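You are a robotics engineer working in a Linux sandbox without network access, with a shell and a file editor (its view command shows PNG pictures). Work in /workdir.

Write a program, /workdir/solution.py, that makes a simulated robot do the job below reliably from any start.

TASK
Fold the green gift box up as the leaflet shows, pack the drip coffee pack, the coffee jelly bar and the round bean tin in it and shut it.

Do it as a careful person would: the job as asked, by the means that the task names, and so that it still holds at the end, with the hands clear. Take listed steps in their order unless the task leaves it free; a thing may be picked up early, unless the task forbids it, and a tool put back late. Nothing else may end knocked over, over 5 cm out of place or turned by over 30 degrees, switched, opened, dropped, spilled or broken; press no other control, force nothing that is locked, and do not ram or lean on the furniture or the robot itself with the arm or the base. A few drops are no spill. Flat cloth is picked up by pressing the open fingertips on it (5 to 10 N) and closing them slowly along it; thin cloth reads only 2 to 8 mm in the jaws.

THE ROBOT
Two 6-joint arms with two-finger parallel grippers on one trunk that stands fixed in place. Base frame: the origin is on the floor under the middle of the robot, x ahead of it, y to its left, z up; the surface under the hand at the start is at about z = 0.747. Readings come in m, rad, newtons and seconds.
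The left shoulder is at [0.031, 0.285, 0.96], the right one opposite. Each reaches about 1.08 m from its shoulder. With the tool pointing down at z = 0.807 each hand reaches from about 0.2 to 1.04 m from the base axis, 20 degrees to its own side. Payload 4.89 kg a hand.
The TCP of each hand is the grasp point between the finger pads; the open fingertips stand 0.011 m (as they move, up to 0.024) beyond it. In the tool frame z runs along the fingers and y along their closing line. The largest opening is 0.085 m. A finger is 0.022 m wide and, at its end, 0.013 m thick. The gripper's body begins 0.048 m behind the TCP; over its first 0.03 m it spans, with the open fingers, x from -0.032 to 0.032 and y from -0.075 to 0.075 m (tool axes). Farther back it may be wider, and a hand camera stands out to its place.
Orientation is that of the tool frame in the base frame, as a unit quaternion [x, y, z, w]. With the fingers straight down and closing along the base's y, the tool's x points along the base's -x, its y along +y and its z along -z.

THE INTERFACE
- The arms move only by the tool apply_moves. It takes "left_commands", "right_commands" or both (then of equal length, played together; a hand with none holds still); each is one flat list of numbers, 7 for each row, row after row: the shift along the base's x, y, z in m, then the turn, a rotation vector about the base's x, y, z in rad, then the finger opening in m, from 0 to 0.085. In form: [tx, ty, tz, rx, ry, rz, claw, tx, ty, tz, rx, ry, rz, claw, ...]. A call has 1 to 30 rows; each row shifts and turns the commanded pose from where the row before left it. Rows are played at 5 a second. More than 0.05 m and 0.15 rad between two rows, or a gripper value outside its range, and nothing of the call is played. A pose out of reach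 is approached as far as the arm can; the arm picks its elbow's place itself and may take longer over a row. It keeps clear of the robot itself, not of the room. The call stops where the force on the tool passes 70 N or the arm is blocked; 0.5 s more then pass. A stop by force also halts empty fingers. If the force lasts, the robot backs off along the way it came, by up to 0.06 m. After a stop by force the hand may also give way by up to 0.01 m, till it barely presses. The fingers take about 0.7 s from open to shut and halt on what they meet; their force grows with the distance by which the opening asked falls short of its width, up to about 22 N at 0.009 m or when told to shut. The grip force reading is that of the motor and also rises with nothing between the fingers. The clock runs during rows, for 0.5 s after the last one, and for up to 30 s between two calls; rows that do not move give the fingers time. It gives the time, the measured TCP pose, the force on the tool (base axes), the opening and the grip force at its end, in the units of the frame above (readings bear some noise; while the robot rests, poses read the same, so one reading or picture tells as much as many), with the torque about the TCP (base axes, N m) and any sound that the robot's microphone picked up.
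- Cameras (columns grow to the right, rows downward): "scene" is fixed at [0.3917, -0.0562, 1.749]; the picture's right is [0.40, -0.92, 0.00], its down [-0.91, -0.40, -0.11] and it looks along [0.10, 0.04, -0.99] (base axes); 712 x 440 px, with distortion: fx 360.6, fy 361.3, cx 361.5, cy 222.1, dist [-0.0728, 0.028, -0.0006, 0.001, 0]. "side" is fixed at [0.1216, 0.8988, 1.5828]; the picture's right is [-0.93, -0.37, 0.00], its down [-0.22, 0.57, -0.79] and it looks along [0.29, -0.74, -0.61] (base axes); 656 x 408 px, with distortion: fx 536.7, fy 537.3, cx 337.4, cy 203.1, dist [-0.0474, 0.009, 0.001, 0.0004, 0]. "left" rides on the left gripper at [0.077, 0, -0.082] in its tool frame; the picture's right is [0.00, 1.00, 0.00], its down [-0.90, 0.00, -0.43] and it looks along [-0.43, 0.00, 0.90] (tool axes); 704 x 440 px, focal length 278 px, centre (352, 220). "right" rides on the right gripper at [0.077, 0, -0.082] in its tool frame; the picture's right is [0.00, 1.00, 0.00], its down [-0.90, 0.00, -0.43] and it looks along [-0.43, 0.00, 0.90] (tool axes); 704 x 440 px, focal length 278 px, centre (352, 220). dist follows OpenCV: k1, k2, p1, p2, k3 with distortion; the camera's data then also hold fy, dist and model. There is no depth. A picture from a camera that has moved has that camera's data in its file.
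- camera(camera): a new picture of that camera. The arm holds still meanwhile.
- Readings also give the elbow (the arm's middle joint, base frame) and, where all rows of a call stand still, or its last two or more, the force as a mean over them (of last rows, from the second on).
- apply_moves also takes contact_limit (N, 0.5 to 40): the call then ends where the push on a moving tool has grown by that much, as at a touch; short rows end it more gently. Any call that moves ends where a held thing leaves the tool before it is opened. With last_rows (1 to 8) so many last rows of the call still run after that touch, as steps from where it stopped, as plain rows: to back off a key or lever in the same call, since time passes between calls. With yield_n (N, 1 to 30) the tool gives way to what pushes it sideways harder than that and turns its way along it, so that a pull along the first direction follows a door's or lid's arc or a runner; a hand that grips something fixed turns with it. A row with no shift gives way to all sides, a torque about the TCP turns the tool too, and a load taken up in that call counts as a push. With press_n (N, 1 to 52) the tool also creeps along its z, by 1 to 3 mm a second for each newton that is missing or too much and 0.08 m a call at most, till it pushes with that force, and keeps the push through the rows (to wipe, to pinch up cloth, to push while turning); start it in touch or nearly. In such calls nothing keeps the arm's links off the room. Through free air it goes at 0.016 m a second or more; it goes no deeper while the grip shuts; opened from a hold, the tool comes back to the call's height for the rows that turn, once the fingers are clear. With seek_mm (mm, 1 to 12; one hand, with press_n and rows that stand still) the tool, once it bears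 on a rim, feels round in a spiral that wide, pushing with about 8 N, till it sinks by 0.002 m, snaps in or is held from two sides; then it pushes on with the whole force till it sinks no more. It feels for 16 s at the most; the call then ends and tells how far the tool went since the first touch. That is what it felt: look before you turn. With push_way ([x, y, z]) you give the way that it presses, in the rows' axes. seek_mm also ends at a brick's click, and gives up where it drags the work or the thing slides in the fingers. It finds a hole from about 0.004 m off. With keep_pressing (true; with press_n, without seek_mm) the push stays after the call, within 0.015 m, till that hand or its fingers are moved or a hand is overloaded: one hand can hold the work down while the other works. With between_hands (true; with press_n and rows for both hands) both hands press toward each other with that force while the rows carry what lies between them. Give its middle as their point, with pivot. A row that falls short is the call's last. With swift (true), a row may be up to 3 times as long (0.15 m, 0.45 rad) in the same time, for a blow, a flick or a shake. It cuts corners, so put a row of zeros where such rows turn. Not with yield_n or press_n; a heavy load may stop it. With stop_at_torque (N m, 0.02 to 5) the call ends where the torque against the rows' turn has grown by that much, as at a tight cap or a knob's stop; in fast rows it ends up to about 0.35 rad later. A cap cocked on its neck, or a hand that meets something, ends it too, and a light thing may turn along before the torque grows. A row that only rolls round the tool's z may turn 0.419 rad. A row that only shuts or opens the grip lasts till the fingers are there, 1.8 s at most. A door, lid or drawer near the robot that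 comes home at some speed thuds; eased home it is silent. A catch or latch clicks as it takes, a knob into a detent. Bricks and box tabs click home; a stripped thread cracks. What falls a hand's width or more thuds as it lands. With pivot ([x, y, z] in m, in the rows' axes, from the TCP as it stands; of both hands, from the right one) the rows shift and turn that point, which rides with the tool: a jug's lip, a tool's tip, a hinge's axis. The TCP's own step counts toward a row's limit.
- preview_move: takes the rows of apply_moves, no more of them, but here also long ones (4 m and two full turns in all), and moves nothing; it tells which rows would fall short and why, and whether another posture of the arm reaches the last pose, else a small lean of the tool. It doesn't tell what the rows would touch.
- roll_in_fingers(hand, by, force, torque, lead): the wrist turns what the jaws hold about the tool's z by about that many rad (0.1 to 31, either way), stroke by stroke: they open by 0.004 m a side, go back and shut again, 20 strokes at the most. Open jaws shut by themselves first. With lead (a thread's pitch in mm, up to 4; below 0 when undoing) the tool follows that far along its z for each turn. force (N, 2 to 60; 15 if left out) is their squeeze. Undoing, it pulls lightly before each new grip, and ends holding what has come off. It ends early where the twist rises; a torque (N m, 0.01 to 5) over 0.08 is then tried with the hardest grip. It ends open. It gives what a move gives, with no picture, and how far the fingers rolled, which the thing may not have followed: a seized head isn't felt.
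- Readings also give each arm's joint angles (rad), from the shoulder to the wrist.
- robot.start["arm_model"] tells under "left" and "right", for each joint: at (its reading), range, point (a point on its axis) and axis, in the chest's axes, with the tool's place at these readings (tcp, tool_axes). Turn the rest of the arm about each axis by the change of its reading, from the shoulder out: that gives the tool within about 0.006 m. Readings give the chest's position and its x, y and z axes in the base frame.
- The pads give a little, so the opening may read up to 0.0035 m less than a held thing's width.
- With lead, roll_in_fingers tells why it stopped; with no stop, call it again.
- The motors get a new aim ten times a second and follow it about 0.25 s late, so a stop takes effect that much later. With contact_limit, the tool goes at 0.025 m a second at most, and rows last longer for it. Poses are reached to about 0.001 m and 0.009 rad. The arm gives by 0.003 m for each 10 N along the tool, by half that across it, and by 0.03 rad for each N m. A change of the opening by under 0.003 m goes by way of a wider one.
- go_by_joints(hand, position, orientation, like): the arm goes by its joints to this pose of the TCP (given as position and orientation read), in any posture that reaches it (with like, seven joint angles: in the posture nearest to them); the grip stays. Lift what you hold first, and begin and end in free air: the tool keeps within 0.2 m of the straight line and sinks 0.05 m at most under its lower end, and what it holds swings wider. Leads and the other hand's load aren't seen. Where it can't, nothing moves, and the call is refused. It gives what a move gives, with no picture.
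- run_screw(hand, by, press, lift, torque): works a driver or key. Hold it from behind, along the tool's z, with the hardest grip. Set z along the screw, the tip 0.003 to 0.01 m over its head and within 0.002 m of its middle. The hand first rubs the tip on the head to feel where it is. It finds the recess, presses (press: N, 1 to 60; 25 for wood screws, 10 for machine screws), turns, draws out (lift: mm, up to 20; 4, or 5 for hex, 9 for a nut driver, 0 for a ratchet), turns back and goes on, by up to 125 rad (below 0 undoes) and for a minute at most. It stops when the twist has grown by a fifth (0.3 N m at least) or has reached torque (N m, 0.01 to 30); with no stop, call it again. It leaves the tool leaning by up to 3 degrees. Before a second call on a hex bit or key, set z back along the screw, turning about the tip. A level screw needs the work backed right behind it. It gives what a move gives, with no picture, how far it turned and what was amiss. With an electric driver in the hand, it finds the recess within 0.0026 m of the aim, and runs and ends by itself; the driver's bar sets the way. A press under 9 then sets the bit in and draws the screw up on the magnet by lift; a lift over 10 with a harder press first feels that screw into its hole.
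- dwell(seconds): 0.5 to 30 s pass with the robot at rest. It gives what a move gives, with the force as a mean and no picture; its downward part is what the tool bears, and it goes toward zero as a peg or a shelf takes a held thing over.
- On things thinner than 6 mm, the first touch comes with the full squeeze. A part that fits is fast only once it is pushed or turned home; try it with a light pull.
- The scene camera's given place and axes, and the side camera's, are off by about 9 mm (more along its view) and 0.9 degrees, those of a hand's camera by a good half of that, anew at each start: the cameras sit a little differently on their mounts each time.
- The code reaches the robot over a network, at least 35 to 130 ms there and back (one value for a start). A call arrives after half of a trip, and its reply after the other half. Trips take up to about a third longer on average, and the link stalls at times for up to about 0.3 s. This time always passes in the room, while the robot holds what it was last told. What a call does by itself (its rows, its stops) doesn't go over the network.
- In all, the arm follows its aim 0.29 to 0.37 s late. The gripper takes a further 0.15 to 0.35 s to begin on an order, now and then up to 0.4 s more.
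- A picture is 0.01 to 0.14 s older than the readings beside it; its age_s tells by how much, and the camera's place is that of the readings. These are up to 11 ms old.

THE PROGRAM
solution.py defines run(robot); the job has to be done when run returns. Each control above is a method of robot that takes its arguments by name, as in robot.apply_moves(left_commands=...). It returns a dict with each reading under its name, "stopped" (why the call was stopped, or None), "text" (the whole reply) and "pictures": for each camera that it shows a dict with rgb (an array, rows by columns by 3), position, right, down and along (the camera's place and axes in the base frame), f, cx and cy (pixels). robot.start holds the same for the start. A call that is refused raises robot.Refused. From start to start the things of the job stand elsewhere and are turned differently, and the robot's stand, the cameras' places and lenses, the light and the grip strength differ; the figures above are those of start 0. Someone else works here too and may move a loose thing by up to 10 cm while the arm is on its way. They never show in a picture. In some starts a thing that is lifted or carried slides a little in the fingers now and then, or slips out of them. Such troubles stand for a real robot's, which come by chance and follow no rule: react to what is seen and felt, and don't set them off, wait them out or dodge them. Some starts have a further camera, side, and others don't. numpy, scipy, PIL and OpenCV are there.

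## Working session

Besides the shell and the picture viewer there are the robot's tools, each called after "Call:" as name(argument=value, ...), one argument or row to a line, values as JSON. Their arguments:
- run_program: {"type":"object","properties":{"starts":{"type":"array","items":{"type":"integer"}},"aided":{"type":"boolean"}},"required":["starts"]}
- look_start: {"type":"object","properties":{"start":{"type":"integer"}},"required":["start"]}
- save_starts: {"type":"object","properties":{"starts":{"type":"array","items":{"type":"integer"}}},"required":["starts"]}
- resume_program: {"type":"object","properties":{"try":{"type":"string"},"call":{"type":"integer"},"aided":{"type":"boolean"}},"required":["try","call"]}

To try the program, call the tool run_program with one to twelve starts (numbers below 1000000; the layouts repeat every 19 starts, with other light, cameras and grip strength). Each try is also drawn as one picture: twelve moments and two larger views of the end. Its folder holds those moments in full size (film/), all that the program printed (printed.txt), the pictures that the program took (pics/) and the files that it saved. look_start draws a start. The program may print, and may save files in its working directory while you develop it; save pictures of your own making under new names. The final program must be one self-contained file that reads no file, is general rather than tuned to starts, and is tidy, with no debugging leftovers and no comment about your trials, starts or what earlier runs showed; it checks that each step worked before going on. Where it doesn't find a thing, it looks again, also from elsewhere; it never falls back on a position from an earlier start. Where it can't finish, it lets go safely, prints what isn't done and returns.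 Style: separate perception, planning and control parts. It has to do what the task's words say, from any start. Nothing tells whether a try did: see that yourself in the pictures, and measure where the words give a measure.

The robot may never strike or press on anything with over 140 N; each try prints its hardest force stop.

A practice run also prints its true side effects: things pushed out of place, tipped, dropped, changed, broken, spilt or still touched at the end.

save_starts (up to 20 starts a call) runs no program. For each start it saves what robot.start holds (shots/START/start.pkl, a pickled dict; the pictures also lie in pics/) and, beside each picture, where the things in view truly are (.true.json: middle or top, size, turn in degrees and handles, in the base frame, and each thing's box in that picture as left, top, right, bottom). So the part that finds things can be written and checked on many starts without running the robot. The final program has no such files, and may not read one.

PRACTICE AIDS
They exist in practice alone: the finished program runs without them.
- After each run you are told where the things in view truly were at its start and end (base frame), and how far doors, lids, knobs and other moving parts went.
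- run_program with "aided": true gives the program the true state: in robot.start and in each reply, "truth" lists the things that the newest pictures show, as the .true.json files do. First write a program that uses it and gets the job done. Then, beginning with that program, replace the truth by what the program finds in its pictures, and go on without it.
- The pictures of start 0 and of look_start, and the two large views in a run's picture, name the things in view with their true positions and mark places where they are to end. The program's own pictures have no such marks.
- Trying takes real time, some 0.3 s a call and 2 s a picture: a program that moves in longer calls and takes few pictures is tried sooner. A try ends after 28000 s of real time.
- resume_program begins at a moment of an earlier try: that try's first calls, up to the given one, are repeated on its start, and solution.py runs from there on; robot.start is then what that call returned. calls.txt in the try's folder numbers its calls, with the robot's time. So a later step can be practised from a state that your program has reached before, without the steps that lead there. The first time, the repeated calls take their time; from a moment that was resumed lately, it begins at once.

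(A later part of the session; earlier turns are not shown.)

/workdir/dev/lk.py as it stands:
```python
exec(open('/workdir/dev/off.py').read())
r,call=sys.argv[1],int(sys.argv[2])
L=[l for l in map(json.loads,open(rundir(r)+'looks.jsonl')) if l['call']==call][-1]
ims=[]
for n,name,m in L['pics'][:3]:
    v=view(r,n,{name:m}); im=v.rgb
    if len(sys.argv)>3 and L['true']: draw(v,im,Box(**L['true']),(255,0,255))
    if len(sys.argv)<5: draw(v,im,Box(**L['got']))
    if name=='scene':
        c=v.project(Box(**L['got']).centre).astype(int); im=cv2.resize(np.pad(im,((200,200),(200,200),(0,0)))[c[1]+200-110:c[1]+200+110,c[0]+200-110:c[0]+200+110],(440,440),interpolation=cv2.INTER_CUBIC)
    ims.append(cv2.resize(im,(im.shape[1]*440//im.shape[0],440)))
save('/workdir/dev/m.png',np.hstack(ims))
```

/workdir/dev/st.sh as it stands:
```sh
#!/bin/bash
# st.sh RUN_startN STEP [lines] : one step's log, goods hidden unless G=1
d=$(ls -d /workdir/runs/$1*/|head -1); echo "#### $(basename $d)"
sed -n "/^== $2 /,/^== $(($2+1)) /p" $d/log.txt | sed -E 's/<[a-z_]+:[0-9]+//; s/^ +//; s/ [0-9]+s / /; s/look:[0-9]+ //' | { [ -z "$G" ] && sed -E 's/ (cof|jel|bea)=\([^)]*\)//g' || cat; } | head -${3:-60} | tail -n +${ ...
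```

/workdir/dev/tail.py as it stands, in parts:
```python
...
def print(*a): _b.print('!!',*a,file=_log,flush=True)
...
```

```bash
cd /workdir && python3 dev/lk.py 043_start13 434 && cp dev/m.png /tmp/a.png && python3 dev/lk.py 043_start18 428 && cp dev/m.png /tmp/b.png && python3 dev/lk.py 043_start18 439 t n && python3 -c "
import cv2,numpy as np
im=np.vstack([cv2.imread(f) for f in ('/tmp/a.png','/tmp/b.png','dev/m.png')]); cv2.imwrite('dev/m.png',cv2.resize(im,None,fx=0.8,fy=0.8,interpolation=cv2.INTER_AREA))"; python3 - <<'E'
import json
for s,c in ((13,(424,434,445)),(18,(418,428,439)),(2,range(382,432)),(4,range(448,500)),(14,range(421,520))):
    for l in map(json.loads,open(f'/workdir/runs/043_start{s}/looks.jsonl')):
        if l['call'] in c and not l['far']:
            t,g=l['true']['folds'],l['got']['folds']
            print(s,l['call'],l['where'].split('<')[1],' '.join(f"{k}={g[k]:.0f}/{t.get(k,-99):.0f}" for k in ('back','lid','tuck','left wing','right wing')))
E
```

```text
13 424 fold_wings:1444 back=92/90 lid=29/32 tuck=-1/0 left wing=86/87 right wing=93/93
13 434 fold_wings:1451 back=90/88 lid=37/39 tuck=-1/0 left wing=86/99 right wing=90/88
13 445 fold_tuck:1468 back=85/84 lid=43/67 tuck=99/16 left wing=86/88 right wing=91/88
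18 418 fold_wings:1444 back=88/86 lid=34/29 tuck=2/0 left wing=82/86 right wing=93/94
18 428 fold_wings:1451 back=88/91 lid=39/34 tuck=3/0 left wing=90/88 right wing=82/87
18 439 fold_tuck:1468 back=90/91 lid=37/59 tuck=100/1 left wing=87/88 right wing=82/88
2 382 pack:1405 back=86/86 lid=1/-0 tuck=-4/0 left wing=-1/0 right wing=-2/-1
2 386 close_in:1061 back=85/86 lid=-0/-0 tuck=0/0 left wing=1/0 right wing=-3/-1
2 399 fold_wings:1444 back=91/90 lid=26/30 tuck=-4/0 left wing=87/86 right wing=92/94
2 409 fold_wings:1451 back=91/90 lid=34/34 tuck=-4/0 left wing=89/87 right wing=84/87
2 420 fold_tuck:1468 back=92/90 lid=31/33 tuck=101/101 left wing=89/87 right wing=84/87
4 448 pack:1405 back=85/84 lid=-1/-1 tuck=-1/0 left wing=1/0 right wing=-4/-1
4 452 close_in:1061 back=84/84 lid=-0/-1 tuck=2/0 left wing=0/0 right wing=-4/-1
4 465 fold_wings:1444 back=87/87 lid=35/38 tuck=-0/-1 left wing=87/87 right wing=94/94
4 475 fold_wings:1451 back=87/87 lid=39/39 tuck=-1/-1 left wing=95/87 right wing=80/87
4 486 fold_tuck:1468 back=88/86 lid=37/38 tuck=97/96 left wing=95/87 right wing=80/87
4 498 close_lid:1484 back=88/87 lid=95/92 tuck=85/87 left wing=95/89 right wing=77/89
14 421 pack:1405 back=86/86 lid=1/-0 tuck=-1/0 left wing=1/0 right wing=-2/-1
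14 425 close_in:1061 back=87/86 lid=0/-0 tuck=-2/0 left wing=2/0 right wing=-1/-1
14 438 fold_wings:1444 back=90/91 lid=30/31 tuck=-0/0 left wing=87/87 right wing=93/94
14 448 fold_wings:1451 back=91/91 lid=34/32 tuck=-1/0 left wing=36/87 right wing=89/87Traceback (most recent call last):
  File "<stdin>", line 6, in <module>
IndexError: list index out of range
```

View /workdir/dev/m.png

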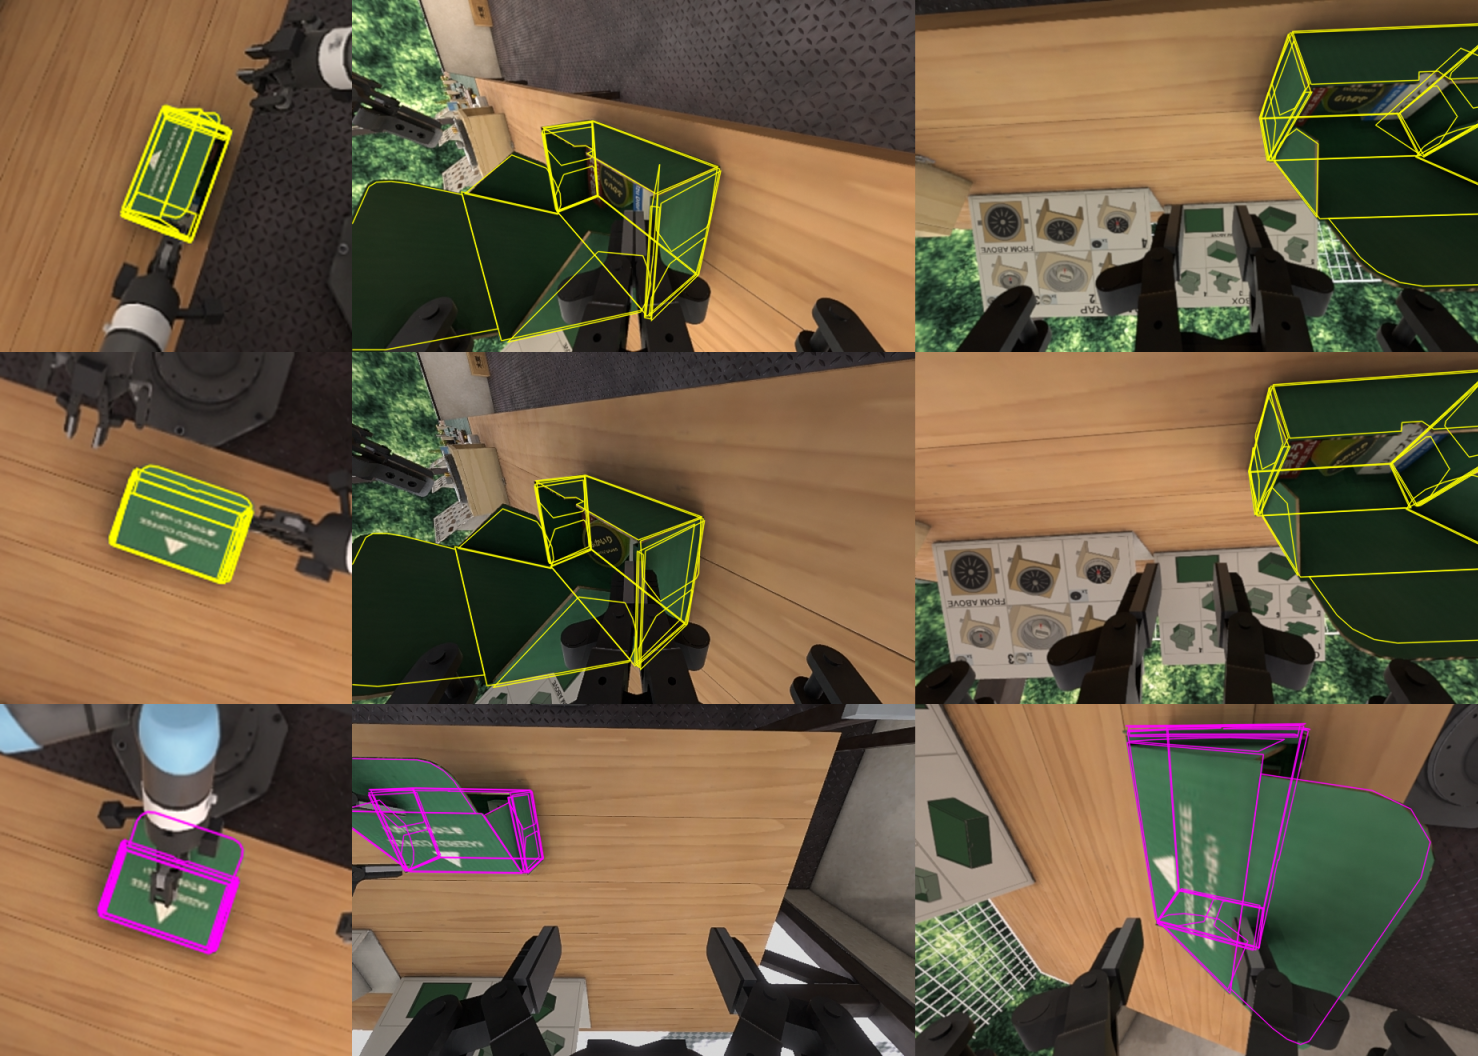

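```bash
cd /workdir; G=1 dev/st.sh 043_start0 13 34 | grep -v -E "pick:|park:|withdraw"; G=1 dev/st.sh 043_start7 12 | grep -v -E "pick:|park:"; G=1 dev/st.sh 043_start7 13 | grep -v -E "pick:|park:";  G=1 dev/st.sh 043_start7 14 | grep -v -E "pick:|park:"
```

```text
#### 043_start0
GOOD 409 jelly (584,299,0) q0.96 e(0.0,-1.0,0)
GOOD 411 jelly (585,299,-0) q0.92 e(1.0,-1.0,-0)
GOOD 413 jelly (586,299,0) q0.91 e(2.0,-1.0,0)
417 carry:1170 L[0,0,-1]w32.0 jel=(583,299,120,0,0)
418 carry:1170 L[0,2,-1]w32.0 jel=(520,280,121,0,0)
LOOK 421 ag0.88 d0.3 e(0.6,0.1,-0.2) lb=49/88 li=103/91
422 carry:1170 L[0,1,0]w32.0 jel=(539,31,36,0,0)
423 put_down:1177 L[0,0,0]w32.0 jel=(539,32,12,0,0)
424 put_down:1179 L[0,0,0]w37.3 y=56 cof=(535,105,13,-178,0) jel=(539,30,12,1,0)
425 put_down:1180 L[0,0,-1]w37.3 
426 put_down:1181 L[-1,0,1]w37.3 
427 pack:1400 L[-1,0,-1]w0.0 
428 pack:1401 L[0,1,0]w0.0 jel=(538,3,12,-3,0)
429 pack:1402 L[0,-1,0]w85.0 
LOOK 434 ag0.88 d0.2 e(0.7,-0.1,-0.3) lb=49/88 li=103/91
!! Trying again: the coffee jelly bar is not in its place.
LOOK 438 ag0.93 d0.2 e(0.8,-0.1,-0.3) lb=49/88 li=103/91
GOOD 441 jelly (538,3,-2) q0.72 e(-0.5,0.0,0)
GOOD 443 jelly (541,4,-4) q0.75 e(3.0,0.5,-0)
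GOOD 445 jelly (545,3,-4) q0.61 e(6.5,0.0,-0)
449 carry:1170 R[0,0,0]w39.3 y=75 tilt=4 cof=(540,125,113,-178,4) jel=(539,7,120,-3,1)
#### 043_start7
GOOD 351 coffee (675,413,0) q0.93 e(2.0,-1.0,0)
GOOD 353 coffee (676,413,-0) q0.96 e(3.0,-1.0,-0)
GOOD 355 coffee (678,413,-0) q0.90 e(5.0,-1.0,-0)
359 carry:1170 L[0,1,0]w51.2 cof=(671,414,121,0,0)
360 carry:1170 L[0,0,0]w51.2 cof=(621,291,120,5,0)
LOOK 363 ag0.92 d0.3 e(1.8,-0.4,-0.2) lbe=83/90
364 carry:1170 L[-1,0,0]w51.2 cof=(656,88,37,4,0)
365 put_down:1177 L[1,0,1]w51.2 cof=(657,87,13,4,0)
366 put_down:1179 L[1,-2,0]w57.2 
367 put_down:1180 L[0,0,0]w57.2 
368 put_down:1181 L[1,0,0]w57.2 
369 pack:1400 L[-1,0,0]w0.0 
370 pack:1401 L[1,0,0]w0.0 cof=(650,120,13,15,0)
371 pack:1402 L[0,0,-1]w85.0 
LOOK 376 ag0.92 d0.2 e(0.9,-0.7,0.1) lbe=83/90
== 13 pack the coffee jelly bar call 376 real 719s
#### 043_start7
GOOD 379 jelly (817,339,1) q0.84 e(-1.5,0.0,-0)
GOOD 381 jelly (821,338,2) q0.93 e(3.0,-1.0,1)
GOOD 383 jelly (822,339,1) q0.93 e(3.5,-0.5,-0)
387 carry:1170 L[1,0,1]w0.1 jel=(820,340,10,3,0)
>> stopped in row 5 (left hand): the held thing left the tool; the commanded pose is now the measured one
!! Trying again: stopped in row 5 (left hand): the held thing left the tool.
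388 withdraw:1077 L[0,0,0]w0.1 
389 withdraw:1077 L[0,0,0]w0.1 
390 withdraw:1078 L[-2,1,0]w0.1 
LOOK 394 ag0.93 d0.2 e(0.9,-0.5,0.1) rbe=83/90 lbe=83/90
GOOD 397 jelly (816,340,2) q0.77 e(-4.0,0.0,-1)
GOOD 399 jelly (823,339,4) q0.92 e(3.0,-1.0,1)
GOOD 401 jelly (823,339,4) q0.92 e(3.0,-1.0,1)
405 carry:1170 L[0,-1,-1]w31.9 jel=(819,340,120,5,0)
406 carry:1170 L[0,0,-1]w31.9 jel=(621,290,120,5,0)
LOOK 409 ag0.95 d0.3 e(2.1,-0.2,-0.6) rbe=83/90 lbe=83/90
410 carry:1170 L[0,0,-1]w31.9 jel=(663,42,35,5,0)
411 put_down:1177 L[-1,1,0]w31.9 jel=(663,43,12,5,0)
412 put_down:1179 L[-1,0,1]w37.2 y=68 cof=(651,114,13,15,0) jel=(664,40,12,4,0)
413 put_down:1180 L[0,0,-1]w37.2 
414 put_down:1181 L[-1,0,0]w37.2 
415 pack:1400 L[0,0,0]w0.0 
416 pack:1401 L[0,0,0]w0.0 jel=(666,15,12,0,0)
417 pack:1402 L[0,0,0]w85.3 
LOOK 422 ag0.92 d0.2 e(1.3,-0.6,0.3) rbe=83/90 lbe=83/90
== 14 pack the round bean tin call 422 real 772s
#### 043_start7
GOOD 425 bean (636,-394,0) q0.61 e(1.0,1.0,0)
GOOD 427 bean (637,-394,0) q0.69 e(1.5,0.5,0)
GOOD 429 bean (637,-394,0) q0.77 e(1.5,1.0,0)
433 carry:1170 R[-1,0,-1]w55.2 bea=(635,-395,119,-12,0)
434 carry:1170 R[1,0,0]w55.2 bea=(662,-151,119,-12,0)
LOOK 437 ag0.91 d0.2 e(1.2,-0.5,0.2) rbe=82/90
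438 carry:1170 R[-1,-1,0]w55.2 bea=(664,56,35,-12,0)
439 put_down:1177 R[1,0,1]w55.2 bea=(664,56,33,-12,0)
440 put_down:1179 R[0,0,0]w60.6 bea=(664,56,23,-10,24)
441 put_down:1180 R[0,0,1]w60.6 
442 put_down:1181 R[0,0,0]w60.6 
443 pack:1402 R[0,1,0]w84.9 
LOOK 448 ag0.91 d0.2 e(1.3,-0.6,0.2) rbe=83/90 lbe=83/90
== 15 shut the lid call 448 real 806s
```

```bash
cd /workdir && wc -l src/*.py && ls dev
```

```text
   98 src/00_head.py
  167 src/10_model.py
  334 src/20_vision.py
  267 src/30_plan.py
  106 src/40_control.py
  516 src/50_job.py
   13 src/60_run.py
 1501 total
build.sh
cam.py
dry.py
e1.py
l.sh
last.sh
lib0.py
lib1.py
lib2.py
lk.py
m.png
m2.png
model.py
mont.py
off.py
ortho.png
reach.py
s.sh
scenes0.png
scenes1.png
scenes2.png
scenes3.png
st.sh
steps.py
steps2.py
steps3.py
steps4.py
sum.py
t_shots.py
tail.py
```

```bash
cd /workdir && cat src/00_head.py src/10_model.py
```

```text
"""Fold the green gift box as its leaflet shows, pack the three coffee goods in it and shut it.

The file has six parts: geometry, models of the things, perception, planning, control and the job.
Lengths are in m and angles in degrees. The box's own frame lies on the table under the middle of
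its floor: u points to the lid, v to the left and z up.
"""
import itertools
import re
from contextlib import suppress
from dataclasses import dataclass, field, replace
from functools import partial

import cv2
import numpy as np
from scipy.spatial.transform import Rotation

# ======================================================================================
# Geometry
# ======================================================================================

TABLE = 0.747
TIP = 0.024                     # the shut fingertips stand this far beyond the TCP
U, V, Z = np.eye(3)
HANDS = ("left", "right")
SIDE = {"left": 1, "right": -1}
OTHER = {"left": "right", "right": "left"}


def vec(*parts):
    return np.array(parts, float)


def unit(way):
    return np.asarray(way, float) / np.linalg.norm(way)


def sin(angle):
    return np.sin(np.radians(angle))


def cos(angle):
    return np.cos(np.radians(angle))


def wrap(angle, period=360):
    return (angle + period / 2) % period - period / 2


def turn(axis, angle):
    return Rotation.from_rotvec(unit(axis) * np.radians(angle))


def facing(fingers, camera):
    """The tool's orientation with its fingers along one way and its camera toward another."""
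    z = unit(fingers)
    x = unit(camera - z * np.dot(camera, z))
    return Rotation.from_matrix(np.column_stack([x, np.cross(z, x), z]))


DOWN = facing(-Z, -U)


def finger_length(width):
    """How far the fingertips stand beyond the TCP at this opening."""
    return float(np.interp(width, [0.02, 0.04, 0.06, 0.085], [TIP, 0.0225, 0.019, 0.011]))


@dataclass(frozen=True)
class Pose:
    """A hand: the place of its fingertips if they were shut, its orientation and its opening."""
    tip: np.ndarray
    rot: Rotation
    width: float = 0.0

    @property
    def tcp(self):
        return self.tip - self.rot.apply(TIP * Z)

    @property
    def heading(self):
        """The turn about the vertical, counted from the pose DOWN."""
        x, y, z, w = (self.rot * DOWN.inv()).as_quat()
        return wrap(2 * np.degrees(np.arctan2(z, w)))

    def shifted(self, shift):
        return replace(self, tip=self.tip + shift)

    def opened(self, width):
        return replace(self, width=width)

    def turned(self, rotation, centre):
        return Pose(centre + rotation.apply(self.tip - centre), rotation * self.rot, self.width)

    def toward(self, goal, share):
        swing = Rotation.from_rotvec((goal.rot * self.rot.inv()).as_rotvec() * share)
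        return Pose(self.tip + (goal.tip - self.tip) * share, swing * self.rot, goal.width)


# ======================================================================================
# Models of the things
# ======================================================================================

HALF_CARD = 0.00075
FLOOR_U, FLOOR_V = 0.056, 0.0905        # the floor's creases
EAR_V = 0.0885                          # the ears' creases
FRONT_U = 0.1195                        # the front wall's free edge
LID_U, TUCK_U = 0.12, 0.23              # the creases of the lid and the tuck flap
WING_V = 0.0825                         # the wings' creases
EAR_TOP, RIM = 0.064, 0.068             # the heights of the ears and of the finished side walls


def mirrored(outline, along_u=1, along_v=1):
    return [(u * along_u, v * along_v) for u, v in outline]


def both_sides(outline):
    return outline + mirrored(outline, 1, -1)[::-1]


def strip(start, end, half_start, half_end):
    return [(-half_start, start), (half_start, start), (half_end, end), (-half_end, end)]


def cut_pattern():
    """The blank. Panel name -> (parent, a point on its crease, the crease's axis, its outline)."""
    ear = [(0.058, EAR_V), (0.058, 0.135), (0.061, 0.1385), (0.103, 0.1385), (0.1185, 0.113), (0.1185, EAR_V)]
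    wing = [(0.1225, WING_V), (0.125, 0.096), (0.134, 0.110), (0.148, 0.122), (0.166, 0.134), (0.206, 0.134),
            (0.227, WING_V)]
    front = [(-FLOOR_U, EAR_V), (-FRONT_U, EAR_V), (-FRONT_U, 0.011), (-0.111, 0.007)]
    tuck = [(TUCK_U, 0.076), (0.267, 0.076), (0.277, 0.073), (0.284, 0.066), (0.2865, 0.056)]
    panels = {
        "floor": (None, 0 * U, U, both_sides([(-FLOOR_U, FLOOR_V), (FLOOR_U, FLOOR_V)])),
        "front": ("floor", -FLOOR_U * U, V, both_sides(front)),
        "back": ("floor", FLOOR_U * U, -V, both_sides([(FLOOR_U, EAR_V), (LID_U, EAR_V)])),
        "lid": ("back", LID_U * U, -V, both_sides([(LID_U, WING_V), (TUCK_U, WING_V)])),
        "tuck": ("lid", TUCK_U * U, -V, both_sides(tuck)),
    }
    for side, s in SIDE.items():
        for name, parent, crease, outline in (
                ("front ear", "front", EAR_V, mirrored(ear, -1)),
                ("back ear", "back", EAR_V, ear),
                ("wing", "lid", WING_V, wing),
                ("outer", "floor", FLOOR_V, strip(FLOOR_V, 0.1545, 0.0545, 0.0545)),
                ("bridge", f"{side} outer", 0.1545, strip(0.1545, 0.1595, 0.052, 0.052)),
                ("inner", f"{side} bridge", 0.1595, strip(0.1595, 0.2205, 0.052, 0.0505))):
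            panels[f"{side} {name}"] = (parent, s * crease * V, s * U, mirrored(outline, 1, s))
    return {name: (*joint, np.array([(u, v, 0) for u, v in outline])) for name, (*joint, outline) in panels.items()}


PANELS = cut_pattern()
PLACE = ("x", "y", "yaw")


def turn_matrix(axis, angle):
    return cv2.Rodrigues(axis * np.radians(angle))[0]


@dataclass(frozen=True)
class Placed:
    """A frame that lies on the table."""
    x: float = 0.0
    y: float = 0.0
    yaw: float = 0.0

    @property
    def centre(self):
        return vec(self.x, self.y, TABLE)

    def way(self, *parts):
        return turn_matrix(Z, self.yaw) @ vec(*parts)

    def point(self, *parts):
        return self.centre + self.way(*parts)

    def local(self, points):
        return (points - self.centre) @ turn_matrix(Z, self.yaw)

    def hand(self, point, rot, width=0.0, finger=None):
        """The pose that has the fingertips at a point of this frame: the middle between them, or
        the inner edge of the one that lies on the side `finger`."""
        tip = np.asarray(point, float)
        if finger is not None:
            closing = rot.apply(V)
            tip = tip - closing * np.sign(closing @ finger) * width / 2
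        tip = tip + rot.apply(Z) * (TIP - finger_length(width))
        return Pose(self.point(*tip), turn(Z, self.yaw) * rot, width)

    def value(self, name):
        return getattr(self, name)

    def changed(self, values):
        return replace(self, **values)


@dataclass(frozen=True)
class Box(Placed):
    """The box with the angle of each fold; a fold that is not named lies flat."""
    folds: dict = field(default_factory=dict)

    def value(self, name):
        return getattr(self, name) if name in PLACE else self.folds.get(name, 0.0)

    def changed(self, values):
        place = {name: value for name, value in values.items() if name in PLACE}
        folds = {name: value for name, value in values.items() if name not in PLACE}
        return replace(self, **place, folds={**self.folds, **folds})

    def frames(self):
        """Panel name -> the rotation and shift that take it from the flat blank to its place."""
        frames = {None: (np.eye(3), HALF_CARD * Z)}
        for name, (parent, crease, axis, _) in PANELS.items():
            rot, shift = frames[parent]
            fold = turn_matrix(axis, self.value(name))
            frames[name] = (rot @ fold, rot @ (crease - fold @ crease) + shift)
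        return frames

    def faces(self, eye=None):
        """The panels' outlines in the base frame; with `eye`, those of the sides seen from there."""
        frames, yaw, faces = self.frames(), turn_matrix(Z, self.yaw), []
        for name, (*_, outline) in PANELS.items():
            rot, shift = yaw @ frames[name][0], yaw @ frames[name][1] + self.centre
            corners = outline @ rot.T + shift
            if eye is not None:
                corners = corners + rot[:, 2] * HALF_CARD * np.sign(rot[:, 2] @ (eye - corners[0]))
            faces.append(corners)
        return faces


@dataclass(frozen=True)
class Kind:
    """One of the goods: its size, and the colours that it is known by."""
    name: str
    length: float
    width: float
    height: float
    mark: str
    body: str

    @property
    def is_round(self):
        return self.length == self.width


DRIP = Kind("drip coffee pack", 0.085, 0.052, 0.022, "blue", "pale")
JELLY = Kind("coffee jelly bar", 0.090, 0.032, 0.020, "red", "red")
TIN = Kind("round bean tin", 0.055, 0.055, 0.022, "gold", "dark")
GOODS = (DRIP, JELLY, TIN)


@dataclass(frozen=True)
class Good(Placed):
    """One of the goods, with its length along its own u."""
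    kind: Kind = None

    def faces(self, eye=None):
        if self.kind.is_round:
            outline = [(cos(angle), sin(angle), 0) for angle in range(0, 360, 30)]
        else:
            outline = [(1, 1, 0), (-1, 1, 0), (-1, -1, 0), (1, -1, 0)]
        foot = (np.array(outline) * vec(self.kind.length, self.kind.width, 0) / 2) @ turn_matrix(Z, self.yaw).T
        foot = foot + self.centre
        top = foot + self.kind.height * Z
        return [top] + [np.array([foot[i - 1], foot[i], top[i], top[i - 1]]) for i in range(len(foot))]
```

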